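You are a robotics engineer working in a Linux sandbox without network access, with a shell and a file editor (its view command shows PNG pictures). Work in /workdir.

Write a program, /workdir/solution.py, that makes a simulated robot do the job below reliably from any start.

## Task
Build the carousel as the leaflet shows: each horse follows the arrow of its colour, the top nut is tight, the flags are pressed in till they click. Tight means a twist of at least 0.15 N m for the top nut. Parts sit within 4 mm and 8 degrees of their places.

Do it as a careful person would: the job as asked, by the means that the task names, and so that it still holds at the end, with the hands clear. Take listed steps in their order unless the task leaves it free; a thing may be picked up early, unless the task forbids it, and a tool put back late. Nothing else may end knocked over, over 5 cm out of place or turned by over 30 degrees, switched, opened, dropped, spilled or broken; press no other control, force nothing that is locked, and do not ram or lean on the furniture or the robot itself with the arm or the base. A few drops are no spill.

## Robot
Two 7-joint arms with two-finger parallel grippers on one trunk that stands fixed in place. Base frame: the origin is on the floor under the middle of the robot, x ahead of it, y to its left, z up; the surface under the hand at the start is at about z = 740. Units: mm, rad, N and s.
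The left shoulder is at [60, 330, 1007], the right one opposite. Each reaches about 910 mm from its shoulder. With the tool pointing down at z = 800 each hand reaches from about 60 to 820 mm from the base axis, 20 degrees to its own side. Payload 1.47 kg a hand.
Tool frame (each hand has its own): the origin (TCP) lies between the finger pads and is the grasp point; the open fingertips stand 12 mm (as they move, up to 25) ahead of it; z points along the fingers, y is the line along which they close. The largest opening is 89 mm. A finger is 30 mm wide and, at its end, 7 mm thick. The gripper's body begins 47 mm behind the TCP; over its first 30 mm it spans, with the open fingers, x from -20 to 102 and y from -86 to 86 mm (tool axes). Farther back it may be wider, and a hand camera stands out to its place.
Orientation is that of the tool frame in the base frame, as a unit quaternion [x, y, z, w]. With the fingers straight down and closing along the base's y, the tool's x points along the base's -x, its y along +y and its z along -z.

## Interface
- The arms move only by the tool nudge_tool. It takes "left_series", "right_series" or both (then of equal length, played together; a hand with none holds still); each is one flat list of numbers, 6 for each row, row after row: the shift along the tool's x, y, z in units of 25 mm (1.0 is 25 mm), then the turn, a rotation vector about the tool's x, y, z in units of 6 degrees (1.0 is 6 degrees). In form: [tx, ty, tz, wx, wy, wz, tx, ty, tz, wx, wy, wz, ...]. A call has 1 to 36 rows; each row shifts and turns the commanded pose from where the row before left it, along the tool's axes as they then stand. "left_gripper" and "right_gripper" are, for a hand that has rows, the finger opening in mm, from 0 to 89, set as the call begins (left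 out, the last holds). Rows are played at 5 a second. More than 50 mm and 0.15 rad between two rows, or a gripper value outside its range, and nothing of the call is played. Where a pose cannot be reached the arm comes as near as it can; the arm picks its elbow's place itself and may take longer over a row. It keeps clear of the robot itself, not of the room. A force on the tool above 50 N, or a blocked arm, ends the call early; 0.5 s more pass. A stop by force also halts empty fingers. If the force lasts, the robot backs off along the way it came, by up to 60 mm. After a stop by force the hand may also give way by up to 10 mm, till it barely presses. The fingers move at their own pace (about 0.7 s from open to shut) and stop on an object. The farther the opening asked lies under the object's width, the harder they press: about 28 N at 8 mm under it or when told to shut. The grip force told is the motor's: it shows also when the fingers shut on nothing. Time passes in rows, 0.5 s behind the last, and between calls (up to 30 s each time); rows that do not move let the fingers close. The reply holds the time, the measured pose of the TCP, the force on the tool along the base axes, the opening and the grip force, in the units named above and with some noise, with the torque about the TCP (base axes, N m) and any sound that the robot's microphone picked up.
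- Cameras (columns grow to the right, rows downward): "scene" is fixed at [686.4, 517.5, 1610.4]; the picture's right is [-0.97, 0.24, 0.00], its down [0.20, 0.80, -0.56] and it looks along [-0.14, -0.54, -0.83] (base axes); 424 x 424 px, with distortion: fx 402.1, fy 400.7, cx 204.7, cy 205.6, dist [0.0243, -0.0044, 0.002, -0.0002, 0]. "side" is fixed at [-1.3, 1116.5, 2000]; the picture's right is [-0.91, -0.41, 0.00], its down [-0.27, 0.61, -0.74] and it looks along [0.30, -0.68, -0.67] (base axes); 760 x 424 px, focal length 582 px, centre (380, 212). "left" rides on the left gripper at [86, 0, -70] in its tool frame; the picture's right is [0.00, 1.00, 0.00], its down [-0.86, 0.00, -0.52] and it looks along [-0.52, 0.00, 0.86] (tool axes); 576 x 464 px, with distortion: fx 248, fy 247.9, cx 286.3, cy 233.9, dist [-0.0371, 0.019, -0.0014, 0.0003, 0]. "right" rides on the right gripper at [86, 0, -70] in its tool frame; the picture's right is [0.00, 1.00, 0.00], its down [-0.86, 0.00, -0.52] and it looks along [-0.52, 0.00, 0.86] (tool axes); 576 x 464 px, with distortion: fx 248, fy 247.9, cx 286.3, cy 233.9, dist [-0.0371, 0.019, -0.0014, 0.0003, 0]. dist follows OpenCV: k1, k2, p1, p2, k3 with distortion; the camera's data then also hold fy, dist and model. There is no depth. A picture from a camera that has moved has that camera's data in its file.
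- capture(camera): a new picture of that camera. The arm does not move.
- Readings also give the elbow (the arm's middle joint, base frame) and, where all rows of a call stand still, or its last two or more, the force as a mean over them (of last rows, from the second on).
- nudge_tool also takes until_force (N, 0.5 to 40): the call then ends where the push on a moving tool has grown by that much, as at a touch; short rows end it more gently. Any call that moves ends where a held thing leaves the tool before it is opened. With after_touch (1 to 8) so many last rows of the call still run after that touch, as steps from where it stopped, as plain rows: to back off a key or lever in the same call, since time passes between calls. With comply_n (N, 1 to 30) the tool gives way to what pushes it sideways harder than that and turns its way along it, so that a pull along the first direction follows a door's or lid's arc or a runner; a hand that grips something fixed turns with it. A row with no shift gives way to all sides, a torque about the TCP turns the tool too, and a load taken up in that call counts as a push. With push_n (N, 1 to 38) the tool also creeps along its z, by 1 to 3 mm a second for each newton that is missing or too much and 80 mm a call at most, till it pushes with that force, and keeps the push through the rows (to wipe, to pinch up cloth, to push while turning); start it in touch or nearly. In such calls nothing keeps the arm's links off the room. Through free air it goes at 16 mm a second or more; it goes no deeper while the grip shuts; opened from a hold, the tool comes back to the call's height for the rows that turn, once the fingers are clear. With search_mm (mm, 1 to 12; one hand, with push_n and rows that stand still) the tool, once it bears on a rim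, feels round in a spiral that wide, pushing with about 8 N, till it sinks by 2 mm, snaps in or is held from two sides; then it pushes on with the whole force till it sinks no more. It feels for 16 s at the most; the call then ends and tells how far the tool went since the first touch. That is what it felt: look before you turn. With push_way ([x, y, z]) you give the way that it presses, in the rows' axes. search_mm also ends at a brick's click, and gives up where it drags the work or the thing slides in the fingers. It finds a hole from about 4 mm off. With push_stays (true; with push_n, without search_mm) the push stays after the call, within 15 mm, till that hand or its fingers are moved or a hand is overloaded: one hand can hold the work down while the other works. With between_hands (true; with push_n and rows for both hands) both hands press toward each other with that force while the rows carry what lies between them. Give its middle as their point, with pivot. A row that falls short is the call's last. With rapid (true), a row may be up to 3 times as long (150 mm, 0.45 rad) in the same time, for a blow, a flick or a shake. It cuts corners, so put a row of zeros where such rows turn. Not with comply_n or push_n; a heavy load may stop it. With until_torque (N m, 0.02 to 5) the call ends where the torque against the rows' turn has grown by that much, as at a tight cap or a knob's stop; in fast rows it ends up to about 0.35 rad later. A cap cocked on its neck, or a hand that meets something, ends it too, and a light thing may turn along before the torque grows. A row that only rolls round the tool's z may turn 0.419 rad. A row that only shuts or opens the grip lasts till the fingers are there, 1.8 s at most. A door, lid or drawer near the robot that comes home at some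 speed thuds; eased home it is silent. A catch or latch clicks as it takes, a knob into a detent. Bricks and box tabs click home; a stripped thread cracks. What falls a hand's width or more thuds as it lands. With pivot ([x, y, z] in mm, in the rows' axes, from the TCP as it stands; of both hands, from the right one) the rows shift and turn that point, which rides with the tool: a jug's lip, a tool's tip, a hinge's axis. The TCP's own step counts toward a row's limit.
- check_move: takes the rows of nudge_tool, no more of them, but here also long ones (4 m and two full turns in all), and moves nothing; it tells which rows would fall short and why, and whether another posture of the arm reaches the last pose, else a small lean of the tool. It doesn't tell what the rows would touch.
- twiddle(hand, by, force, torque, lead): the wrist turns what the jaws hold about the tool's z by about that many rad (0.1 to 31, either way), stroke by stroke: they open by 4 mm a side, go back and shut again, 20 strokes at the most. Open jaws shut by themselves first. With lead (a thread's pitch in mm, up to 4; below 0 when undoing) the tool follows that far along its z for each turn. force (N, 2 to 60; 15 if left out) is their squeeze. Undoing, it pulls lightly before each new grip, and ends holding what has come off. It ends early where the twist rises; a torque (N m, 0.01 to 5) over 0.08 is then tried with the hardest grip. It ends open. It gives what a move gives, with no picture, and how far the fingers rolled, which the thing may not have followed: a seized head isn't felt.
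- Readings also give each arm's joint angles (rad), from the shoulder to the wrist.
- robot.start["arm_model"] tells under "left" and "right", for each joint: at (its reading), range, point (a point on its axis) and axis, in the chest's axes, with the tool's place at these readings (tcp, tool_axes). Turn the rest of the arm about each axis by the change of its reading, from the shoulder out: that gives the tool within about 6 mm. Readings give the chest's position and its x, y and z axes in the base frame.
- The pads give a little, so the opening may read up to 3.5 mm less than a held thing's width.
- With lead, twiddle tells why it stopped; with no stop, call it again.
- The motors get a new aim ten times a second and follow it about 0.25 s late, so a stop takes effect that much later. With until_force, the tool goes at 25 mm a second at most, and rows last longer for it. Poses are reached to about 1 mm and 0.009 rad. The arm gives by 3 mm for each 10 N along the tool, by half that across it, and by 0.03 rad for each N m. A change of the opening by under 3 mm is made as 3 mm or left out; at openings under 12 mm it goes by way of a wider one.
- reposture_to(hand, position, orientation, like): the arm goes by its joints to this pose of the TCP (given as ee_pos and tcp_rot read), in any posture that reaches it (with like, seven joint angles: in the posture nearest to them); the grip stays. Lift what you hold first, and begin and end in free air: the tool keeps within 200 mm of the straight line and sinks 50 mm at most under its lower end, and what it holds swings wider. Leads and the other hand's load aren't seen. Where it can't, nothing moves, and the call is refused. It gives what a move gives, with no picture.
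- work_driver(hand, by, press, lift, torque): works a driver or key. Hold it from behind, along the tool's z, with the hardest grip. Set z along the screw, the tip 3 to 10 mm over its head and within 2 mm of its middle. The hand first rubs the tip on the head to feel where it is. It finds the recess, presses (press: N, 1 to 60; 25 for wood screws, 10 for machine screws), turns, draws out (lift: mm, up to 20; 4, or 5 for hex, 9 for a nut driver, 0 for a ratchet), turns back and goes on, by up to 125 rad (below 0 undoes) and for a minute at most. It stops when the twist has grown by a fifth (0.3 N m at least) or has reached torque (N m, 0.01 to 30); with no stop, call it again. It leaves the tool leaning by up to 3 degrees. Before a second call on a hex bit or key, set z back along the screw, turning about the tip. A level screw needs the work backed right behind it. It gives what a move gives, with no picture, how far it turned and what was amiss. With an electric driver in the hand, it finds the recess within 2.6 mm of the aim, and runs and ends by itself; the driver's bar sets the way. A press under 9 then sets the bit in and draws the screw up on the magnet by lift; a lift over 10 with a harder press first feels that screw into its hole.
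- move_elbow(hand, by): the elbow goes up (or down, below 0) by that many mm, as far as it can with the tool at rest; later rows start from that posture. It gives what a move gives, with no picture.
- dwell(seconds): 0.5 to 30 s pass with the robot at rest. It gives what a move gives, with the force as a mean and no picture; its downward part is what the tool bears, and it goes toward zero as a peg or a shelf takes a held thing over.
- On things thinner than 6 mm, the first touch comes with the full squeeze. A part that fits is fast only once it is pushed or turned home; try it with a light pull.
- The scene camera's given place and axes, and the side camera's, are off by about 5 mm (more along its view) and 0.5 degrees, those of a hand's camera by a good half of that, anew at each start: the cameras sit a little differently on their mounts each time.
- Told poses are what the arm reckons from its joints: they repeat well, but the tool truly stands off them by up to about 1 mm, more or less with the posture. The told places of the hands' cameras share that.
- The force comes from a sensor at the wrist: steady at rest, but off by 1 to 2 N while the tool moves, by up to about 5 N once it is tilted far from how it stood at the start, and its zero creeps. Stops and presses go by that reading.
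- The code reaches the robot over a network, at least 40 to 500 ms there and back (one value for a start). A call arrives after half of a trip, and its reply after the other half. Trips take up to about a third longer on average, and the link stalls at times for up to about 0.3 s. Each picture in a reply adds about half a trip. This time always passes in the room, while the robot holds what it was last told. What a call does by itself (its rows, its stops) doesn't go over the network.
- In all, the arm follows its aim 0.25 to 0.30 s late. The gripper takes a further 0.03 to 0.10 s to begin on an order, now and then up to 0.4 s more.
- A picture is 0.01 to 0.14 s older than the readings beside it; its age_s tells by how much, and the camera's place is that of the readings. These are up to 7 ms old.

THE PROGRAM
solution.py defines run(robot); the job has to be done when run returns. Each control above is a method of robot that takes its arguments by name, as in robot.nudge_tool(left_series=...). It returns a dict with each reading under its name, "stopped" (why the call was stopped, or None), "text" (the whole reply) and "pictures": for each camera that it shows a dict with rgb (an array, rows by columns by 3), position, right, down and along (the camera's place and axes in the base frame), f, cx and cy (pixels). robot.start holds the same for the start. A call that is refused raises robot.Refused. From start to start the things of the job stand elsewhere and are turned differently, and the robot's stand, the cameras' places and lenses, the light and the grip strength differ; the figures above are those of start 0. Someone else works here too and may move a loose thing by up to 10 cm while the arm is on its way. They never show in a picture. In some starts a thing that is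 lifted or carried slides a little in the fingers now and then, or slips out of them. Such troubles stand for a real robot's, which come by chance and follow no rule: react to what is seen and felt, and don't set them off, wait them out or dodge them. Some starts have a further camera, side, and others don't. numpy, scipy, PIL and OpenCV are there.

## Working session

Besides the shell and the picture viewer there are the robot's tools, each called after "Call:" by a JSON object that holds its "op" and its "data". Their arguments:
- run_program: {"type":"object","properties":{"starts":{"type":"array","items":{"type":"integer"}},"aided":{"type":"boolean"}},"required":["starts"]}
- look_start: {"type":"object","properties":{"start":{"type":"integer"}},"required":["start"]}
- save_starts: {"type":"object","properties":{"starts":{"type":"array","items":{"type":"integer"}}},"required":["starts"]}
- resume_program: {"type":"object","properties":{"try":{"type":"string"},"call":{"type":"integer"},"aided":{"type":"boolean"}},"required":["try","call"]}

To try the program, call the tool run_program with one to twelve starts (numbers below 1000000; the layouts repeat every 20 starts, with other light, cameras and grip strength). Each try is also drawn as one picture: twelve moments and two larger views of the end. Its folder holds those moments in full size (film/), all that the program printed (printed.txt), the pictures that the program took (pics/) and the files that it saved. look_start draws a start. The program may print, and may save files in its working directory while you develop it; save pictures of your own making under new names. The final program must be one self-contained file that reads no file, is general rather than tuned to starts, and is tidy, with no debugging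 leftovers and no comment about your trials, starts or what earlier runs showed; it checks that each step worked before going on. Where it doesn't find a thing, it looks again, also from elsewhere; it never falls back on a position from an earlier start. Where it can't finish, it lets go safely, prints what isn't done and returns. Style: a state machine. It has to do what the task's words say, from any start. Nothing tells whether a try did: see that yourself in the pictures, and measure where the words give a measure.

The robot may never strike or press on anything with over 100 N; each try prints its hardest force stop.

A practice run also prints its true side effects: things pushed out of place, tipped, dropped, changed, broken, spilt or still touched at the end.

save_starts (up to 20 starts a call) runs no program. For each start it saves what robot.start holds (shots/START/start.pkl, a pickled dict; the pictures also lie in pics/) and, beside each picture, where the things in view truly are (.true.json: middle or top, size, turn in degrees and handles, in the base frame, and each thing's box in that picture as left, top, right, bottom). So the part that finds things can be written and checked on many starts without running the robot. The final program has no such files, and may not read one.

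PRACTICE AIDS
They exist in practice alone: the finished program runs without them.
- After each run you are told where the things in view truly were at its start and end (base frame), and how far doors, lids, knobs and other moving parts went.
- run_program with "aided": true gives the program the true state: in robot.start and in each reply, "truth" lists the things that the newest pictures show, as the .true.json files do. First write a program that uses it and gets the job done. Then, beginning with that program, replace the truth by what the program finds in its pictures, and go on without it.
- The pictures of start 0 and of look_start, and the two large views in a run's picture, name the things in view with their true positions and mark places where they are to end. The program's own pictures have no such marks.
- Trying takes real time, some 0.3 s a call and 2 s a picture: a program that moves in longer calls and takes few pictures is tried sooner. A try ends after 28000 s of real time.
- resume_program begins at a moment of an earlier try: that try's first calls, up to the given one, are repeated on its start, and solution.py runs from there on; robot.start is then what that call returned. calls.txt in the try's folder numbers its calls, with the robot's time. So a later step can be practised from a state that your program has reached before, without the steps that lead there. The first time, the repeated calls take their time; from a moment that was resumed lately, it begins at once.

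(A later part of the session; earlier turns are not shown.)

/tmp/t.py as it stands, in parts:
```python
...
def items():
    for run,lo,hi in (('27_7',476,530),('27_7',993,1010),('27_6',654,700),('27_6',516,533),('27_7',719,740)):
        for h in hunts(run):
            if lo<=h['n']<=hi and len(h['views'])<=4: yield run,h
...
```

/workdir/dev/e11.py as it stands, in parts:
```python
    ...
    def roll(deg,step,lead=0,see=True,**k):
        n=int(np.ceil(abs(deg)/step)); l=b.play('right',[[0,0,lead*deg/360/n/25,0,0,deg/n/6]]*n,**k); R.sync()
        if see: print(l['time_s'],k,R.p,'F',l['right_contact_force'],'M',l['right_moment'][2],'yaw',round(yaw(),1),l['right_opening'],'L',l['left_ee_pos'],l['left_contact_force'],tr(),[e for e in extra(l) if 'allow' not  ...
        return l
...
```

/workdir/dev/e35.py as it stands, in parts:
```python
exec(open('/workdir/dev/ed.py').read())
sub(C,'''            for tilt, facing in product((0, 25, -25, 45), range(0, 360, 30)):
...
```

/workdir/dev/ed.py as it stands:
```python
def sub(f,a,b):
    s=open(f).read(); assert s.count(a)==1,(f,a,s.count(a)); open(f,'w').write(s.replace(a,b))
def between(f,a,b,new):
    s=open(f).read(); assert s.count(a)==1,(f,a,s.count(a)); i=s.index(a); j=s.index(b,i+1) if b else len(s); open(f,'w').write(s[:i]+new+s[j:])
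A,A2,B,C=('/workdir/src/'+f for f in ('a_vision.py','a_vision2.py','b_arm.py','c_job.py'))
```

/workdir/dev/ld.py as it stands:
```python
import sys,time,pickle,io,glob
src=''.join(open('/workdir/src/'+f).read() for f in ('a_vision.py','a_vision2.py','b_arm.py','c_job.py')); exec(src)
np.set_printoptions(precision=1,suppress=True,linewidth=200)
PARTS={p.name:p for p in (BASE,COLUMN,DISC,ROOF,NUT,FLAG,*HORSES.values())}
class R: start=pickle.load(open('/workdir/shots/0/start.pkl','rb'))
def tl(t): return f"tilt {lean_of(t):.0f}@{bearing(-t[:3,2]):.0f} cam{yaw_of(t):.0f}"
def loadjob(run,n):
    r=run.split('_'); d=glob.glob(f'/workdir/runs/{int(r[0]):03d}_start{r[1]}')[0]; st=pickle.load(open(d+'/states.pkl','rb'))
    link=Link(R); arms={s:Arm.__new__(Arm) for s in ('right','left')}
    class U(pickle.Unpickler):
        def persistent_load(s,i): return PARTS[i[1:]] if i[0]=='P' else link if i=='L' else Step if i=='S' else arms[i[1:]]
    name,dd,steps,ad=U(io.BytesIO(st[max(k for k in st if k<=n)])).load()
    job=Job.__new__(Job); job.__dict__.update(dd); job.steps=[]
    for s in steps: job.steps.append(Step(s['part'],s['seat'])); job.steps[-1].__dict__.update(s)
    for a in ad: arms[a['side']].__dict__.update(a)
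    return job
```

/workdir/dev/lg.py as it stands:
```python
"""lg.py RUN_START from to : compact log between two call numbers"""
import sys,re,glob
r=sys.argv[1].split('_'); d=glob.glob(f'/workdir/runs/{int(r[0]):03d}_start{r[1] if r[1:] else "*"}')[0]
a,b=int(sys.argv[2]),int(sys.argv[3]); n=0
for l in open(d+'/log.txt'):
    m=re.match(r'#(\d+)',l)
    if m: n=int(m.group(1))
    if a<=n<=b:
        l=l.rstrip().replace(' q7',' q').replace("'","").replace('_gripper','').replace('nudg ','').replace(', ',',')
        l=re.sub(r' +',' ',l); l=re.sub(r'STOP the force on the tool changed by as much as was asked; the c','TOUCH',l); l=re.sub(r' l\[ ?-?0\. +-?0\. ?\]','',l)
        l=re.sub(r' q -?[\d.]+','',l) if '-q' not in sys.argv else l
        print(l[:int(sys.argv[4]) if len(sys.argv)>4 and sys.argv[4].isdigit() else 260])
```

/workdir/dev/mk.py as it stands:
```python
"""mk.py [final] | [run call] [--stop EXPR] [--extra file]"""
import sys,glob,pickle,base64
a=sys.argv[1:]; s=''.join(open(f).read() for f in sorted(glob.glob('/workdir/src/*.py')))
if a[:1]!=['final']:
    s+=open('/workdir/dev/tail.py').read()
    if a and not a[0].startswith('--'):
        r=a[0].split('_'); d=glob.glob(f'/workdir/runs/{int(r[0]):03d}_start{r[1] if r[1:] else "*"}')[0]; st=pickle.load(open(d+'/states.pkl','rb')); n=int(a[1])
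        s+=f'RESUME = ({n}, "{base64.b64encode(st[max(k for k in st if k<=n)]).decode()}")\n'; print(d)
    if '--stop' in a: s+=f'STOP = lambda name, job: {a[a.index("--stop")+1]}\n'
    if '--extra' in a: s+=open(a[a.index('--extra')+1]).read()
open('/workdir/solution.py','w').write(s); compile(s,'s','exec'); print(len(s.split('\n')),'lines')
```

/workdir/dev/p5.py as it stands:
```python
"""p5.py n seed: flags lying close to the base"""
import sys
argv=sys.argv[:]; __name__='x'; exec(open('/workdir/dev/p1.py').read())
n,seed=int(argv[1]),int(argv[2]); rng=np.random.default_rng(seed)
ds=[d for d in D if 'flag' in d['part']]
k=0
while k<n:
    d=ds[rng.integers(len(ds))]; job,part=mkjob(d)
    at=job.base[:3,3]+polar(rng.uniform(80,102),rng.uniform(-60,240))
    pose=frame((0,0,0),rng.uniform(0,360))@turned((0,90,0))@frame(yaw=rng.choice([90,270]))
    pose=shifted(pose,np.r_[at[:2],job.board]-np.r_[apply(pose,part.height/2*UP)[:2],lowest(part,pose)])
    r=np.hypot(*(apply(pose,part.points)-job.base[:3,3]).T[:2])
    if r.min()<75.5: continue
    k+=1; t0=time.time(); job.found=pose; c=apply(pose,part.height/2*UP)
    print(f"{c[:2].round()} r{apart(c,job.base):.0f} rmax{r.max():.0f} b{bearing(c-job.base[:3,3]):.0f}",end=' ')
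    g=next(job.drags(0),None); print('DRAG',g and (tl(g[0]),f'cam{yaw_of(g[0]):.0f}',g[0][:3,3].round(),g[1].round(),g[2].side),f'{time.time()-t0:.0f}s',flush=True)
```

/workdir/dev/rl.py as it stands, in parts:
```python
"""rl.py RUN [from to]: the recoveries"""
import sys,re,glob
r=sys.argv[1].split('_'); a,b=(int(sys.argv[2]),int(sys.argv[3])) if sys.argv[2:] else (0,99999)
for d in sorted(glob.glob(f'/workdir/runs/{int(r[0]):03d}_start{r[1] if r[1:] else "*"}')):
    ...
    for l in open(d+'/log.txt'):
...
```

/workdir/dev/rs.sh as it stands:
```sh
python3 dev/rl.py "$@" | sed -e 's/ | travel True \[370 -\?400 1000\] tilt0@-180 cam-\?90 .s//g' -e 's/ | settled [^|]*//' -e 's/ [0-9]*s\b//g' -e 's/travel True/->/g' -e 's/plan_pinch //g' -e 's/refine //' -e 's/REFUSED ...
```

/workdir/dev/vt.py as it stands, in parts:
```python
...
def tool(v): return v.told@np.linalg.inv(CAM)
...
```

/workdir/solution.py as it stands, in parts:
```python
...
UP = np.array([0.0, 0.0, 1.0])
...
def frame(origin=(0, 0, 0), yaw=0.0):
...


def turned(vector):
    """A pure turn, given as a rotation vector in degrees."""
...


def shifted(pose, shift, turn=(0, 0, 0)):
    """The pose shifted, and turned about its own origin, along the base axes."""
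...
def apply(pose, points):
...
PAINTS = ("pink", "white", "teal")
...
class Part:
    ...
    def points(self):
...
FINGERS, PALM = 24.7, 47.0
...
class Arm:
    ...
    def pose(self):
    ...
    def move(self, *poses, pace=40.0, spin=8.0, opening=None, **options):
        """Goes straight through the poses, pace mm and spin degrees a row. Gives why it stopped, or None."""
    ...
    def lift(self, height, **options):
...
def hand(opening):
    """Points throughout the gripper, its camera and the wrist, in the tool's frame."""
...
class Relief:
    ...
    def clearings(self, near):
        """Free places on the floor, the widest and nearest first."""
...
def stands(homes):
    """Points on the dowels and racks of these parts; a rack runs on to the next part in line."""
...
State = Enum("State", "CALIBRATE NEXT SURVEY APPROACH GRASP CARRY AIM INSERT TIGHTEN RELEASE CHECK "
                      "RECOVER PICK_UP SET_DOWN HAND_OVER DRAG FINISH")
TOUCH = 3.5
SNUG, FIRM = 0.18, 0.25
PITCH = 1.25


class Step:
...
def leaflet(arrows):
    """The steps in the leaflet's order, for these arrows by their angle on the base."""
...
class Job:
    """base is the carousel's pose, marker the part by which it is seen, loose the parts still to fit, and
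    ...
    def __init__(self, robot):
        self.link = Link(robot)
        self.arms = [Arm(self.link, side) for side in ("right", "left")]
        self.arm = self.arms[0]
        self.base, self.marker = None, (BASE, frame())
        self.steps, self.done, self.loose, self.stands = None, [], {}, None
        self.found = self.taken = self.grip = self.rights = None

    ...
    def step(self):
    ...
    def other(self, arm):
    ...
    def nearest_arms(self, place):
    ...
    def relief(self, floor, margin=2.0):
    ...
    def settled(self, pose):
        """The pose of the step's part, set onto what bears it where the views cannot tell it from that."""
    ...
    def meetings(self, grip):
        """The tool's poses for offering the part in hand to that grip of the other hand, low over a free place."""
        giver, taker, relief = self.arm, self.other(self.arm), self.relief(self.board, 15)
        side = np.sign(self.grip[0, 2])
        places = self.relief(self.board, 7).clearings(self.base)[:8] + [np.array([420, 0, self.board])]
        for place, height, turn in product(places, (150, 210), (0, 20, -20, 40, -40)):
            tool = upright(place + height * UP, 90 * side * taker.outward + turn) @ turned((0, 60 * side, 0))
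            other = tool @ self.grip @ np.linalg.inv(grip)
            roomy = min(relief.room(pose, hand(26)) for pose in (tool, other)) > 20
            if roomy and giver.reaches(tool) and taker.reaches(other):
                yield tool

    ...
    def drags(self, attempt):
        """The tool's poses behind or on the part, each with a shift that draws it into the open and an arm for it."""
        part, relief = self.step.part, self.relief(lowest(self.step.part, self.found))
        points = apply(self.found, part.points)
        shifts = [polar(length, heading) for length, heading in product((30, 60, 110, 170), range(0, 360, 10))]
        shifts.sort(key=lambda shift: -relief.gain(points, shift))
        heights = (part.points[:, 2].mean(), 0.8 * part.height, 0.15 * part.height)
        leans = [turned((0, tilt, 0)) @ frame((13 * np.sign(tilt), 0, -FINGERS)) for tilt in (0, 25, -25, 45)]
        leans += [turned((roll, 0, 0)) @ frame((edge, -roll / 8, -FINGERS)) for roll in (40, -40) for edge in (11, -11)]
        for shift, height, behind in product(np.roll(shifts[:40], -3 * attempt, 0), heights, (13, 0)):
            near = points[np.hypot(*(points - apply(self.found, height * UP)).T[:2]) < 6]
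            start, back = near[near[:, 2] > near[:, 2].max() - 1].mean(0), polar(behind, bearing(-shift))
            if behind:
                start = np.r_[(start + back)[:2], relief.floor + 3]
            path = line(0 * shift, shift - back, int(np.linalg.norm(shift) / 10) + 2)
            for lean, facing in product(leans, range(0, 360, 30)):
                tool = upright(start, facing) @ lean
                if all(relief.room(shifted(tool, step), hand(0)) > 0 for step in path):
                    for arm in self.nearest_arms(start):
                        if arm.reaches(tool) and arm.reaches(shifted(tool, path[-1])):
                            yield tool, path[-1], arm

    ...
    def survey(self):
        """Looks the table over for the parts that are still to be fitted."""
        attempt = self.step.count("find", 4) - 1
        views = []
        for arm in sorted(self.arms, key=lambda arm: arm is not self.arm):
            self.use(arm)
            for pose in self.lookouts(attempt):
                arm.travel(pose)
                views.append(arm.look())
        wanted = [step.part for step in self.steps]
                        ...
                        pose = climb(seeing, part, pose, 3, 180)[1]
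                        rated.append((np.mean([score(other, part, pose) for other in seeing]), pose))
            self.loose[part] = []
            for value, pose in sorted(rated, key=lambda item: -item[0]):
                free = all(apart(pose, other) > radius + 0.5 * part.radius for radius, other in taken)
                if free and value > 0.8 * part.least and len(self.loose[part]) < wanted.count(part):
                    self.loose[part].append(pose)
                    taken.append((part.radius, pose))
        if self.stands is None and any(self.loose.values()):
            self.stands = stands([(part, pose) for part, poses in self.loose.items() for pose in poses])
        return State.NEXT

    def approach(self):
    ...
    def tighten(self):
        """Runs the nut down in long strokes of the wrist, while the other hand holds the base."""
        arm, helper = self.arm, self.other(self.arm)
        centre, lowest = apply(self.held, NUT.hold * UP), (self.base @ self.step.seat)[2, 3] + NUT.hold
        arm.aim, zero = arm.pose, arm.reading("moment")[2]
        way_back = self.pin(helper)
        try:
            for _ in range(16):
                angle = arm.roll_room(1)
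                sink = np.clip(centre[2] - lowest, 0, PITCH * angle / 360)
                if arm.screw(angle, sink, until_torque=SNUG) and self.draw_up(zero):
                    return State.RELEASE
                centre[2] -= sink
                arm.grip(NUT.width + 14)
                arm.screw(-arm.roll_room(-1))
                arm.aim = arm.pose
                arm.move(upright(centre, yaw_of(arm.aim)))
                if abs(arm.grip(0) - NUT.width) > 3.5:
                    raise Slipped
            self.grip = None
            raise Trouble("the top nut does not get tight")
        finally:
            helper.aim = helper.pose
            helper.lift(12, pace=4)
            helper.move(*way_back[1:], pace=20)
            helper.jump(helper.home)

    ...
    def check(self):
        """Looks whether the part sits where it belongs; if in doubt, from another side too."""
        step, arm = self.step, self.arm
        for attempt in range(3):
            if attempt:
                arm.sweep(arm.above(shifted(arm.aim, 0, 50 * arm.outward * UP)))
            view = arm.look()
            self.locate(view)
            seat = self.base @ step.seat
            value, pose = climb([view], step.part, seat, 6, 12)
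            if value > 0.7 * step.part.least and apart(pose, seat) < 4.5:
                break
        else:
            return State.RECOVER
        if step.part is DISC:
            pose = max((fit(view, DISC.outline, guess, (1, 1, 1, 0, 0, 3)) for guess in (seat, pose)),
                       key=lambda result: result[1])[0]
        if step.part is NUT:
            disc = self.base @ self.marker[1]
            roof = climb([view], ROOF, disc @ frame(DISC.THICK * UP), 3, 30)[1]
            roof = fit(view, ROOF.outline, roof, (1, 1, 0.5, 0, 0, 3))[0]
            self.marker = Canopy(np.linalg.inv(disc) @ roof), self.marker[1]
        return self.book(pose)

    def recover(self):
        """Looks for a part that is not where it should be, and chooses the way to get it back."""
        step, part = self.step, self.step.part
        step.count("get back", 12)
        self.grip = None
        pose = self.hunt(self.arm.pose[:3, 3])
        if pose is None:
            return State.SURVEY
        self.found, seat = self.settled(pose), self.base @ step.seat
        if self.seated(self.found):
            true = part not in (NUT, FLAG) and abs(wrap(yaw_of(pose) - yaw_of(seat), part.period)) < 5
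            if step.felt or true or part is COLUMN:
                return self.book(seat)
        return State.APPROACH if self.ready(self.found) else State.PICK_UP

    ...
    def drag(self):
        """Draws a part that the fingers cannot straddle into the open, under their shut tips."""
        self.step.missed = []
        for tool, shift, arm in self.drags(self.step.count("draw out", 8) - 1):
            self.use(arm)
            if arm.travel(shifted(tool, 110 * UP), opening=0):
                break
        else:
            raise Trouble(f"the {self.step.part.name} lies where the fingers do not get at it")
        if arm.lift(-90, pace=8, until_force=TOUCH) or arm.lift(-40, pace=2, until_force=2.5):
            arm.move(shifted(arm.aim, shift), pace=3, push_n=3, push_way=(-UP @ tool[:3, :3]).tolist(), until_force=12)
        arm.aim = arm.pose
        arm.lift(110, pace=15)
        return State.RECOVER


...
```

```bash
cd /workdir; sh dev/rs.sh 34 2>&1 | sed -e 's/ TRUE[^|]*err/ e/' | cut -c1-230
```

```text
##### 034_start105

* flag
  RECO#112 | 0.78 [499 25 752] ax86@-109 y-19 e [-160 -132 -21]
  PICK#131 | right [489 -6 775] tilt60@-109 cam71 m11 w12 op26 rights False | -> [489 -6 885] tilt60@-109 cam71
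  SET_#139 | -> [588 -169 885] tilt60@-87 cam93
  RECO#147 | 0.90 [585 -138 755] ax95@-84 y6 e [-63 -293 -21]
  PICK#166 | right [586 -141 775] tilt0@-84 cam-84 m35 w12 op26 rights True | -> [586 -141 885] tilt0@-84 cam-84
  HAND#173 | REFUSED reposture_to it found no way there; nothing moved | -> [594 -120 899] tilt60@-70 cam110 | -> [564 -57 980] tilt30@110 cam20 CARR#183 AIM#186 INSE#188 RELE#192 CHEC#194 DONE

* flag
  RECO#214 | 0.83 [659 182 753] ax2@-115 y-85 e [1 41 1]
  RECO#389 | 0.78 [655 -72 749] ax80@102 y-177 e [-13 -184 -25]
  PICK#408 | right [650 -50 777] tilt15@-78 cam-78 m14 w12 op26 rights False | -> [650 -50 887] tilt15@-78 cam-78
  RECO#416 | 0.79 [636 -28 755] ax95@-56 y-146 e [-15 -183 -20]
  PICK#435 | right [646 -43 777] tilt15@-56 cam-56 m14 w12 op26 rights False | -> [646 -43 887] tilt15@-56 cam-56
  SET_#442 | -> [598 -98 888] tilt15@-22 cam-22
  RECO#450 | 0.89 [582 -92 754] ax91@-23 y-113 e [-58 -240 -21]
  PICK#469 | right [585 -93 775] tilt0@-23 cam157 m31 w12 op26 rights True | -> [585 -93 885] tilt0@-23 cam157
  HAND#476 | REFUSED reposture_to it found no way there; nothing moved | -> [602 -100 899] tilt60@-90 cam-90 | -> [610 -29 980] tilt30@90 cam180 CARR#486 AIM#490 INSE#494 RELE#498 CHEC#500 DONE

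* flag
  RECO#516 | 0.77 [511 101 754] ax90@-138 y-48 e [-159 -52 -22]
  PICK#535 | left [488 81 774] tilt60@-138 cam42 m8 w12 op26 rights False | -> [488 81 884] tilt60@-138 cam42
  SET_#542 | -> [594 -101 884] tilt60@-173 cam7
  RECO#550 | 0.87 [625 -97 756] ax97@-170 y-80 e [-54 -240 -21]
  PICK#570 | right [622 -97 775] tilt0@-170 cam10 m35 w12 op26 rights True | -> [622 -97 885] tilt0@-170 cam10
  HAND#577 | -> [602 -100 899] tilt60@-90 cam-90 | -> [595 -30 979] tilt30@90 cam-2 CARR#586 AIM#589 INSE#593 AIM#600 INSE#604 RELE#610 CHEC#612 DONE

* flag
  RECO#628 | 0.83 [546 139 757] ax99@-163 y-72 e [-132 -7 -21]
  PICK#647 | right [517 130 774] tilt60@-163 cam17 m8 w12 op26 rights False | -> [517 130 884] tilt60@-163 cam17
  RECO#653 | REFUSED reposture_to it found no way there; nothing moved | 0.83 [546 139 753] ax87@-163 y-74 e [-132 -7 -22]
  PICK#674 | NONE | right [526 135 777] tilt45@-180 cam0 m9 w12 op26 rights False | -> [526 135 887] tilt45@-180 cam0
  RECO#680 | 0.82 [546 139 754] ax89@-164 y-74 e [-132 -7 -22]
  PICK#700
  DRAG#700 | -> [519 138 888] tilt45@90 cam-90
  RECO#706 | 0.80 [604 162 754] ax93@-169 y-79 e [-133 6 -21]
  PICK#725 | NONE | left [596 164 778] tilt45@40 cam-140 m12 w12 op26 rights False | -> [596 164 888] tilt45@40 cam-140
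  RECO#730 | 0.79 [604 161 754] ax91@-170 y-79 e [-133 7 -21]
  PICK#749 | NONE | left [591 160 779] tilt30@40 cam40 m9 w12 op26 rights False | -> [591 160 889] tilt30@40 cam40
  RECO#754 | 0.78 [604 161 754] ax90@-171 y-81 e [-133 7 -22]
  PICK#773
  DRAG#773 | -> [576 155 889] tilt25@90 cam-90
  RECO#779 | 0.72 [642 160 758] ax98@179 y-91 e [-113 9 -20]
  PICK#798 | NONE | left [627 162 778] tilt30@40 cam40 m6 w19 op33 rights False | -> [627 162 888] tilt30@40 cam40
  RECO#803 | 0.73 [642 160 756] ax95@179 y-91 e [-112 8 -20]
  PICK#822 | NONE | left [628 162 778] tilt30@40 cam-140 m6 w19 op33 rights False | -> [628 162 888] tilt30@40 cam-140
  RECO#827 | 0.76 [642 160 757] ax95@178 y-91 e [-113 9 -21]
  PICK#846
  DRAG#846 | -> [637 152 890] tilt25@60 cam-120
  RECO#852 | 0.73 [637 162 757] ax95@178 y-90 e [-118 11 -21]
  PICK#871 | NONE | left [624 164 778] tilt30@130 cam130 m6 w19 op33 rights False | -> [624 164 888] tilt30@130 cam130
  RECO#876 | 0.76 [637 162 757] ax95@179 y-90 e [-118 11 -21]
  PICK#895 | NONE | left [622 165 778] tilt30@40 cam40 m6 w20 op34 rights False | -> [622 165 888] tilt30@40 cam40
  RECO#900 | 0.75 [637 162 758] ax96@178 y-90 e [-117 11 -20]
  PICK#919
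  DRAG#919 | -> [608 164 890] tilt25@60 cam-120
  RECO#925 | TROUBLE cannot get back the flag DONE

##### 034_start106

* flag
  RECO#104 | 0.85 [499 26 754] ax94@-126 y-35 e [1 1 -1]
  PICK#124 | left [484 6 777] tilt45@-126 cam54 m13 w12 op26 rights False | -> [484 6 887] tilt45@-126 cam54
  SET_#132 | -> [592 -120 887] tilt45@-175 cam5
  RECO#140 | 0.89 [616 -117 755] ax94@-173 y-83 e [-0 0 0]
  PICK#160 | right [613 -117 775] tilt0@-173 cam7 m30 w12 op19 rights True | -> [613 -117 885] tilt0@-173 cam7
  HAND#167 | -> [594 -120 899] tilt60@-70 cam-70 | -> [563 -57 979] tilt30@110 cam19 CARR#176 AIM#179 INSE#181 RELE#184 CHEC#186 DONE

* flag
  RECO#202 | 0.83 [516 71 754] ax91@-143 y-53 e [-156 -123 -22]
  PICK#221 | left [490 52 775] tilt60@-143 cam37 m11 w12 op26 rights False | -> [490 52 885] tilt60@-143 cam37
  SET_#228 | -> [585 -121 886] tilt60@-175 cam5
  RECO#236 | 0.88 [617 -118 755] ax94@-176 y-85 e [-63 -301 -21]
  PICK#256 | right [614 -118 775] tilt0@-176 cam4 m30 w12 op19 rights True | -> [614 -118 885] tilt0@-176 cam4
  HAND#263 | -> [594 -120 899] tilt60@-70 cam-70 | -> [563 -55 980] tilt30@110 cam16 CARR#272 AIM#275 INSE#277 RELE#282 CHEC#284 DONE

* flag
  RECO#300 | 0.83 [552 111 755] ax91@-163 y-73 e [-126 -77 -22]
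  PICK#319 | right [521 102 775] tilt60@-163 cam17 m11 w12 op26 rights False | -> [521 102 885] tilt60@-163 cam17
  SET_#327 | REFUSED reposture_to it found no way there; nothing moved | -> [588 -169 886] tilt60@-87 cam93
  RECO#336 | 0.92 [587 -137 753] ax88@-87 y2 e [-63 -334 -23]
  PICK#355 | right [588 -140 775] tilt0@93 cam-87 m35 w12 op26 rights True | -> [588 -140 885] tilt0@93 cam-87
  HAND#362 | REFUSED reposture_to it found no way there; nothing moved | -> [594 -120 899] tilt60@-70 cam110 | -> [563 -55 979] tilt30@110 cam5 CARR#372 AIM#375 INSE#377 AIM#382 INSE#386 RELE#390 CHEC#392 DONE

* flag
  RECO#408 | 0.86 [658 224 752] ax1@74 y-89 e [-0 42 0]
```

```bash
cd /workdir && grep -h "push_n': 3" -B2 runs/034_start10[56]/log.txt | sed -e "s/'//g" -e 's/STOP the force on the tool changed.*/TOUCH/' -e 's/ q7 [-0-9.]*//' | cut -c1-200
```

```text
#379 984.5 nudg l n10 {push_n: 14} [620.9, -25.0, 903.5] b80.3 [-0.4 -0.3] F [0.5, -0.4, 13.7] Mz 0.05 op 4.3  
#380 996.8 nudg l n5 {push_n: 26, search_mm: 3} [622.2, -31.7, 898.0] b80.5 [-0.9 -0.6] F [0.5, -0.3, 3.7] Mz 0.05 op 4.3 STOP it sank and bears again, or is held from two sides; the comm [the left to
#381 1000.6 nudg l n15 {push_n: 34} [627.1, -34.1, 881.4] b80.7 [-2.1 -0.6] F [-4.1, 1.7, 33.4] Mz 0.19 op 4.3  
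--
  > travel True [519. 138. 888.] tilt45@90 cam-90 0s
#703 1905.7 nudg l n12 {until_force: 3.5} [518.1, 136.9, 825.2] b-89.6 [-0.  40.5] F [0.6, -1.8, 0.4] Mz -0.01 op 0.0 TOUCH
#704 1913.7 nudg l n36 {push_n: 3, until_force: 12} [616.6, 169.1, 824.8] b-90.4 [ 0.  40.5] F [-5.5, -5.2, 4.0] Mz 0.16 op 0.0  
#705 1915.6 nudg l n5 {push_n: 3, until_force: 12} [631.6, 175.0, 825.1] b-90.4 [-0.1 40.4] F [-3.9, -4.6, 4.2] Mz 0.11 op 0.0  
--
#776 2130.9 nudg l n12 {until_force: 3.5} [576.3, 154.0, 800.1] b-90.0 [-0.  24.2] F [0.6, -1.3, 0.8] Mz 0.02 op 0.0  
#777 2133.7 nudg l n20 {until_force: 2.5} [576.4, 153.6, 784.8] b-90.0 [ 0.1 24. ] F [0.5, -2.2, 2.3] Mz 0.05 op 0.0 TOUCH
#778 2137.4 nudg l n15 {push_n: 3, until_force: 12} [617.4, 161.0, 787.2] b-90.1 [-0.6 24. ] F [-3.4, -2.4, 3.2] Mz 0.13 op 0.0  
--
#849 2373.7 nudg l n12 {until_force: 3.5} [636.6, 151.7, 799.6] b-119.9 [12.  20.9] F [0.8, -1.1, 1.2] Mz -0.04 op 0.0  
#850 2376.3 nudg l n20 {until_force: 2.5} [637.2, 151.4, 787.9] b-120.0 [11.8 20.7] F [0.5, -1.6, 2.2] Mz -0.03 op 0.0 TOUCH
#851 2380.1 nudg l n15 {push_n: 3, until_force: 12} [598.8, 172.5, 788.2] b-120.1 [11.9 20.4] F [0.9, -3.8, 3.1] Mz -0.15 op 0.0  
--
#922 2599.0 nudg l n12 {until_force: 3.5} [608.0, 162.8, 799.6] b-120.0 [12.3 21. ] F [0.9, -1.0, 1.3] Mz -0.04 op 0.0  
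#923 2601.6 nudg l n20 {until_force: 2.5} [608.0, 162.4, 787.4] b-120.0 [12.3 21. ] F [0.7, -1.5, 0.8] Mz -0.05 op 0.0 TOUCH
#924 2605.4 nudg l n15 {push_n: 3, until_force: 12} [649.9, 153.4, 790.7] b-119.8 [11.7 20.9] F [-1.8, -2.9, 3.8] Mz 0.08 op 0.0  
```

```bash
cd /workdir && python3 dev/lg.py 34_105 226 300 175 | grep -v "^ T \|PIC\|climb\|MOVED" | head -75
```

```text
#226 536.5 repo l n0 [568.3,104.2,996.4] b-124.0 [ -8.5 -12.4] F [0.2,0.0,0.5] Mz 0.05 op 88.8
#228 539.6 repo l n0 [676.6,129.8,995.8] b-34.0 [-8.4 5.6] F [0.4,-0.6,0.5] Mz 0.05 op 88.8
#230 542.9 repo l n0 [700.9,236.3,995.9] b55.9 [-0.1 0.1] F [0.4,-0.2,0.8] Mz 0.03 op 88.8
#232 546.4 repo l n0 [614.6,235.7,996.0] b145.8 [ 8.1 -5.4] F [0.1,-0.2,1.0] Mz 0.03 op 88.8
 > refine 0.83 [659. 182. 753.] ax2@-115 y-85 TRUE [658.0,133.0,774.0] tilt 0 err [ 1. 41. 1.] 4s
 > settled [658. 181. 749.] ax0@-115 y-85 0s
== APPROACH after #233 flag 3
#234 555.6 repo l n0 [658.7,172.8,1001.2] b4.8 [-0. -0.] F [0.6,-0.4,1.1] Mz 0.03 op 88.8
#235 557.3 l n5 {left: 18.0} [658.7,173.2,838.6] b4.7 [0.1 0. ] F [0.6,-0.3,1.5] Mz 0.03 op 18.4
 fit flag 44 [657.45 181.55 748.71] y-90.8 d [ 0.93 -0.02 -0. ]
== GRASP after #236 flag 3
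#237 561.4 l n12 {left: 18.0} [657.6,173.8,837.8] b89.4 [-0.2 0.1] F [0.3,-0.6,1.0] Mz 0.03 op 18.4
#238 564.1 l n9 {until_force: 6} [657.1,173.0,795.5] b89.2 [-0.2 0.1] F [0.4,-0.6,0.9] Mz 0.03 op 18.1
 fit flag 29 [658.36 181.68 748.71] y-90.8 d [ 0.23 0.51 -0. ]
#240 565.5 l n1 [658.1,173.4,796.0] b89.2 [-0.3 0.2] F [0.4,-0.6,0.9] Mz 0.03 op 18.4
#241 566.9 l n2 {left: 0.0} [658.2,173.3,797.8] b89.2 [-0.3 0.2] F [-0.5,-0.5,3.9] Mz 0.05 op 4.3
#242 568.5 l n4 [657.9,174.1,828.1] b89.2 [-0.3 0.2] F [0.3,-0.4,0.8] Mz 0.03 op 4.3
== CARRY after #242 flag 3
#243 570.5 l n4 [657.7,173.3,964.5] b89.4 [-0.2 0. ] F [0.5,-0.4,0.8] Mz 0.03 op 4.3
#244 572.9 l n7 [633.0,-41.5,964.3] b91.8 [-0.1 -0.1] F [0.1,-0.2,0.5] Mz 0.04 op 4.3
 measure_grip flag 28 (first 28 max 30) [633.35 -33.52 915.24] y-88.2 l[-0.26 0.03] d [ 0.25 -0.6 -0. ] grip [ 6.85 0.23 47.97] sw [ 0.12 -0.18]
 locate canopy disc 121 (first 121 max 122) [598.63 20.29 854.63] y2.3 d [-0.65 -0.46 -0. ] True
== AIM after #245 flag 3
#246 577.3 l n8 {until_force: 3.5} [632.7,-42.5,927.5] b92.3 [-0. -0.] F [0.5,-0.5,0.9] Mz 0.03 op 4.3
 locate canopy disc 64 (first 64 max 68) [597.93 20.45 854.63] y2.1 d [-0.7 0.16 -0. ] True
 measure_grip flag 28 (first 28 max 31) [633.03 -34.46 878.39] y-87.7 l[-0.19 0.13] d [ 0.1 0.13 -0.04] grip [ 6.98 0.34 48. ] sw [ 0.14 -0.18]
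== INSERT after #247 flag 3
#248 580.6 l n3 {until_force: 3.5} [631.7,-42.5,916.1] b92.3 [ 0. -0.2] F [0.4,-0.5,0.9] Mz 0.04 op 4.3
#249 581.6 l n1 [631.8,-42.4,916.2] b92.3 [ 0. -0.2] F [0.2,-0.5,1.2] Mz 0.04 op 4.3
#250 582.6 l n1 [631.3,-41.5,915.9] b92.3 [ 0.1 -0.1] F [0.3,-0.9,1.0] Mz 0.04 op 4.3
#251 584.5 l n6 {until_force: 7.0} [632.8,-41.7,906.1] b92.3 [-0.2 -0.1] F [0.2,0.1,6.7] Mz 0.04 op 4.3
#252 587.3 l n10 {push_n: 14} [633.8,-42.4,904.5] b92.3 [-0.7 0.1] F [0.1,-0.2,13.4] Mz 0.04 op 4.3
#253 604.3 l n5 {push_n: 26,search_mm: 3} [635.8,-43.4,903.1] b91.6 [-0.2 -0.2] F [-1.4,2.6,9.2] Mz 0.05 op 4.3 [the left tool went since the first touch: [2.2,-1.0,-1.3]]
#254 605.7 l n3 [634.7,-44.7,920.1] b92.3 [0.2 0.1] F [0.6,-0.5,0.6] Mz 0.04 op 4.3
== AIM after #254 flag 3
#255 606.8 l n2 {until_force: 3.5} [632.2,-42.1,926.2] b92.3 [ 0. -0.5] F [0.3,-0.6,0.6] Mz 0.04 op 4.3
 locate canopy disc 61 (first 9 max 61) [598.74 23.09 854.63] y6.1 d [ 0.81 2.64 -0. ] True
 measure_grip flag 24 (first 24 max 24) [632.55 -36.01 877.26] y-87.7 l[0. 0.01] d [ 0.03 -2.35 0.11] grip [ 4.63 0.28 47.88] sw [0.5 0.01]
#257 610.2 l n2 {until_force: 3.5} [637.0,-34.5,926.1] b96.2 [ 0. -0.5] F [0.3,-0.6,0.9] Mz 0.04 op 4.3
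 locate canopy disc 54 (first 54 max 54) [598.42 23.17 854.63] y6.2 d [-0.32 0.08 -0. ] True
 measure_grip flag 26 (first 26 max 26) [637.12 -28.3 877.18] y-83.8 l[-0.09 -0.07] d [0.1 0.11 0.02] grip [ 4.73 0.38 47.85] sw [ 0.43 -0.07]
== INSERT after #258 flag 3
#259 613.8 l n3 {until_force: 3.5} [636.4,-35.8,916.1] b96.2 [-0.1 -0.4] F [0.2,-0.5,1.0] Mz 0.04 op 4.3
#260 614.8 l n1 [636.2,-35.4,915.7] b96.2 [-0.1 -0.6] F [0.4,-0.5,1.0] Mz 0.04 op 4.3
#261 616.9 l n6 {until_force: 7.0} [636.8,-35.6,905.9] b96.2 [-0.3 -0.3] F [1.3,-1.4,6.8] Mz 0.03 op 4.3
#262 619.7 l n10 {push_n: 14} [638.2,-36.3,904.3] b96.0 [-0.6 -0.2] F [0.5,-0.8,13.3] Mz 0.04 op 4.3
#263 636.8 l n5 {push_n: 26,search_mm: 3} [640.7,-35.3,903.0] b95.2 [-0.1 -0.7] F [-1.2,1.7,8.9] Mz 0.05 op 4.3 [the left tool went since the first touch: [2.5,0.9,-1.4]]
#264 638.1 l n3 [640.1,-36.0,919.5] b96.3 [-0.2 -0.6] F [0.0,-0.5,0.6] Mz 0.04 op 4.3
== AIM after #264 flag 3
#265 639.3 l n2 {until_force: 3.5} [635.9,-34.9,927.1] b95.8 [ 0.3 -0.2] F [0.3,-0.5,0.7] Mz 0.04 op 4.3
 locate canopy disc 71 (first 31 max 73) [597.03 25.94 854.63] y4.2 d [-1.39 2.78 -0. ] True
 measure_grip flag 27 (first 27 max 27) [635.85 -29.48 878.18] y-84.2 l[0.2 0.31] d [-0.01 -0.56 0.02] grip [ 4.17 0.32 47.84] sw [0.54 0. ]
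#267 642.6 l n1 {until_force: 3.5} [632.5,-33.3,926.4] b94.1 [ 0.4 -0.7] F [0.3,-0.4,0.7] Mz 0.04 op 4.3
 locate canopy disc 72 (first 72 max 72) [596.76 25.92 854.63] y4.3 d [-0.27 -0.02 -0. ] True
 measure_grip flag 27 (first 27 max 27) [632.37 -27.53 877.48] y-85.9 l[ 0.37 -0.1 ] d [-0.05 -0.06 -0.04] grip [ 4.11 0.26 47.87] sw [ 0.62 -0.01]
== INSERT after #268 flag 3
#269 645.9 l n3 {until_force: 3.5} [633.6,-32.4,916.2] b94.1 [ 0.4 -0.7] F [0.2,-0.3,1.0] Mz 0.04 op 4.3
#270 646.9 l n1 [633.6,-32.3,916.5] b94.1 [ 0.4 -0.7] F [0.5,-0.3,0.9] Mz 0.04 op 4.3
#271 647.9 l n1 [633.0,-31.4,916.1] b94.1 [ 0.4 -0.7] F [0.5,-0.5,0.8] Mz 0.04 op 4.3
#272 649.9 l n6 {until_force: 7.0} [634.2,-31.4,905.7] b94.1 [ 0.1 -0.7] F [0.0,-0.3,6.5] Mz 0.04 op 4.3
#273 652.6 l n10 {push_n: 14} [635.6,-32.7,904.3] b94.1 [-0.4 -0.4] F [0.5,-0.9,13.6] Mz 0.04 op 4.3
#274 669.6 l n5 {push_n: 26,search_mm: 3} [637.0,-29.0,903.1] b93.3 [-0.4 -0.4] F [0.3,-1.2,9.5] Mz 0.05 op 4.3 [the left tool went since the first touch: [1.4,3.7,-1.1]]
#275 671.1 l n3 [636.8,-27.5,918.0] b94.3 [ 0.4 -0.6] F [0.3,-0.6,0.6] Mz 0.04 op 4.3
== AIM after #275 flag 3
#276 672.5 l n3 {until_force: 3.5} [633.0,-33.4,927.4] b94.3 [-0.1 -0.8] F [0.4,-0.5,0.3] Mz 0.05 op 4.3
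 locate canopy disc 67 (first 9 max 70) [594.24 29.68 854.63] y2.8 d [-2.51 3.76 -0. ] True
 measure_grip flag 26 (first 26 max 26) [633.32 -27.94 878.5 ] y-85.7 l[-0.25 -0.16] d [-0.01 -0.39 0.01] grip [ 3.72 0.22 47.85] sw [ 0.67 -0.07]
#278 675.7 l n2 {until_force: 3.5} [628.6,-30.4,927.6] b92.8 [-0.1 -0.8] F [0.4,-0.9,0.7] Mz 0.05 op 4.3
 locate canopy disc 79 (first 79 max 80) [594.48 29.51 854.63] y3.1 d [ 0.24 -0.17 -0. ] True
 measure_grip flag 20 (first 20 max 20) [629.04 -24.86 878.69] y-87.3 l[-0.21 -0.16] d [ 0.02 0.08 -0.01] grip [ 3.8 0.24 47.86] sw [ 0.66 -0.03]
== INSERT after #279 flag 3
#280 679.0 l n3 {until_force: 3.5} [627.6,-30.0,916.6] b92.8 [-0.1 -0.8] F [0.5,-0.6,1.1] Mz 0.05 op 4.3
#281 681.1 l n6 {until_force: 7.0} [628.9,-30.2,905.6] b92.8 [-0.3 -0.8] F [0.3,0.2,6.1] Mz 0.06 op 4.3
#282 683.8 l n10 {push_n: 14} [630.0,-31.1,904.3] b92.8 [-0.9 -0.4] F [0.7,-0.2,13.7] Mz 0.05 op 4.3
#283 700.8 l n5 {push_n: 26,search_mm: 3} [627.5,-32.6,902.8] b93.7 [-0.9 -0.1] F [2.1,-3.1,8.0] Mz 0.05 op 4.3 [the left tool went since the first touch: [-2.5,-1.3,-1.1]]
```

```bash
cd /workdir && cat > dev/e36.py <<'E'
exec(open('/workdir/dev/ed.py').read())
between(C,"        leans = [turned((0, tilt, 0))","            near = points[",'''        corners = [turned((0, tilt, 0)) @ frame((13 * np.sign(tilt), 0, -FINGERS)) for tilt in (0, 25, -25, 45)]
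        edges = [turned((roll, 0, 0)) @ frame((x, -roll / 8, -FINGERS)) for roll in (40, -40) for x in (11, -11)]
        shifts = np.roll(shifts[:40], -3 * attempt, 0)
        for leans, shift, height, behind in product((corners, edges), shifts, heights, (13, 0)):
''')
between(C,"        if arm.lift(-90, pace=8, until_force=TOUCH) or","        arm.aim = arm.pose\n        arm.lift(110",'''        if not arm.lift(-90, pace=8, until_force=TOUCH) and arm.lift(-40, pace=2, until_force=2.5):
            tip, heights = apply(arm.pose, hand(0))[:, 2].min(), apply(self.found, self.step.part.points)[:, 2]
            if tip < min(heights.min(), self.board) + 3:
                arm.lift(2.5)
                arm.move(shifted(arm.aim, shift), pace=3, until_force=4)
            elif tip < heights.max() + 5:
                down = (-UP @ tool[:3, :3]).tolist()
                arm.move(shifted(arm.aim, shift), pace=3, push_n=3, push_way=down, until_force=6)
''')
sub(C,'''"""Draws a part that the fingers cannot straddle into the open, under their shut tips."""''','''"""Moves a part that the fingers cannot straddle into the open, before or under their shut tips."""''')
sub(C,'''            self.stands = stands([(part, pose) for part, poses in self.loose.items() for pose in poses])
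        return State.NEXT
''','''            self.stands = stands([(part, pose) for part, poses in self.loose.items() for pose in poses])
        return State.RECOVER if attempt and not self.loose[self.step.part] else State.NEXT
''')
sub(C,"if self.stands is None and any(self.loose.values()):","if not len(self.stands) and any(self.loose.values()):")
sub(C,"self.stands = None, [], {}, None","self.stands = None, [], {}, np.zeros((0, 3))")
sub(C,'''"""Looks the table over for the parts that are still to be fitted."""''','''"""Looks the table over for the parts that are still to be fitted. One that stays unseen may have fallen."""''')
sub(C,'''        self.found, seat = self.settled(pose), self.base @ step.seat
''','''        seat = self.base @ step.seat
        if step.home is None:
            step.home, step.arm = frame(pose[:3, 3]), self.nearest_arms(seat)[0]
        self.found = self.settled(pose)
''')
sub(C,'''        places = self.relief(self.board, 7).clearings(self.base)[:8] + [np.array([420, 0, self.board])]''','''        places = self.relief(self.board, 7).clearings(self.base)[:8] + [np.r_[MIDWAY, self.board]]''')
sub(C,"PITCH = 1.25\n","PITCH = 1.25\nMIDWAY = (420.0, 0.0)\n")
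E
python3 dev/e36.py; python3 dev/mk.py final; awk 'length>120' solution.py; python3 -m pyflakes solution.py 2>/dev/null; timeout 200 python3 dev/p5.py 4 1; python3 - <<'E'
exec(open('/workdir/dev/ld.py').read())
j=Job(R); j.base=frame((598,20,768)); j.steps=leaflet({a:(PAINTS[a//60%3],1) for a in range(0,360,60)})
print(j.relief(j.board).clearings(j.base), j.other(j.arm).side)
import pickle
E
grep -n "def drag(self)" -A24 solution.py; grep -n "def recover" -A20 solution.py
```

```text
1916 lines
[694.  -9.] r101 rmax123 b-17 DRAG ('tilt 40@-90', 'cam0', array([727., -16., 775.]), array([-118., -140.,    0.]), 'right') 46s
[681.  70.] r97 rmax114 b31 DRAG ('tilt 25@60', 'cam60', array([692.,  65., 789.]), array([-71.,  84.,   0.]), 'left') 3s
[686.  22.] r89 rmax96 b1 DRAG None 28s
[605. 106.] r86 rmax93 b86 DRAG ('tilt 40@60', 'cam150', array([594., 123., 784.]), array([-59.,  10.,   0.]), 'left') 4s
[] left
1892:    def drag(self):
1893-        """Moves a part that the fingers cannot straddle into the open, before or under their shut tips."""
1894-        self.step.missed = []
1895-        for tool, shift, arm in self.drags(self.step.count("draw out", 8) - 1):
1896-            self.use(arm)
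1897-            if arm.travel(shifted(tool, 110 * UP), opening=0):
1898-                break
1899-        else:
1900-            raise Trouble(f"the {self.step.part.name} lies where the fingers do not get at it")
1901-        if not arm.lift(-90, pace=8, until_force=TOUCH) and arm.lift(-40, pace=2, until_force=2.5):
1902-            tip, heights = apply(arm.pose, hand(0))[:, 2].min(), apply(self.found, self.step.part.points)[:, 2]
1903-            if tip < min(heights.min(), self.board) + 3:
1904-                arm.lift(2.5)
1905-                arm.move(shifted(arm.aim, shift), pace=3, until_force=4)
1906-            elif tip < heights.max() + 5:
1907-                down = (-UP @ tool[:3, :3]).tolist()
1908-                arm.move(shifted(arm.aim, shift), pace=3, push_n=3, push_way=down, until_force=6)
1909-        arm.aim = arm.pose
1910-        arm.lift(110, pace=15)
1911-        return State.RECOVER
1912-
1913-
1914-def run(robot):
1915-    Job(robot).run()
1810:    def recover(self):
1811-        """Looks for a part that is not where it should be, and chooses the way to get it back."""
1812-        step, part = self.step, self.step.part
1813-        step.count("get back", 12)
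1814-        self.grip = None
1815-        pose = self.hunt(self.arm.pose[:3, 3])
1816-        if pose is None:
1817-            return State.SURVEY
1818-        seat = self.base @ step.seat
1819-        if step.home is None:
1820-            step.home, step.arm = frame(pose[:3, 3]), self.nearest_arms(seat)[0]
1821-        self.found = self.settled(pose)
1822-        if self.seated(self.found):
1823-            true = part not in (NUT, FLAG) and abs(wrap(yaw_of(pose) - yaw_of(seat), part.period)) < 5
1824-            if step.felt or true or part is COLUMN:
1825-                return self.book(seat)
1826-        return State.APPROACH if self.ready(self.found) else State.PICK_UP
1827-
1828-    def pick_up(self):
1829-        """Takes a part that has fallen over, or stands where it cannot be taken as from its rack."""
1830-        step = self.step
```

```bash
cd /workdir && python3 - <<'E'
exec(open('/workdir/dev/ed.py').read())
sub(C,'''        seat = self.base @ step.seat
        if step.home is None:
            step.home, step.arm = frame(pose[:3, 3]), self.nearest_arms(seat)[0]
        self.found = self.settled(pose)
''','''        if step.home is None:
            step.home, step.arm = frame(pose[:3, 3]), self.nearest_arms(pose)[0]
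        self.found, seat = self.settled(pose), self.base @ step.seat
''')
E
python3 dev/mk.py final; for f in a_vision a_vision2 b_arm c_job; do cp src/$f.py dev/${f}_v7.py; done; cp solution.py dev/final_v7.py; grep -c "DEV TAIL\|pickle\|open(" solution.py
```

```text
1915 lines
0
```

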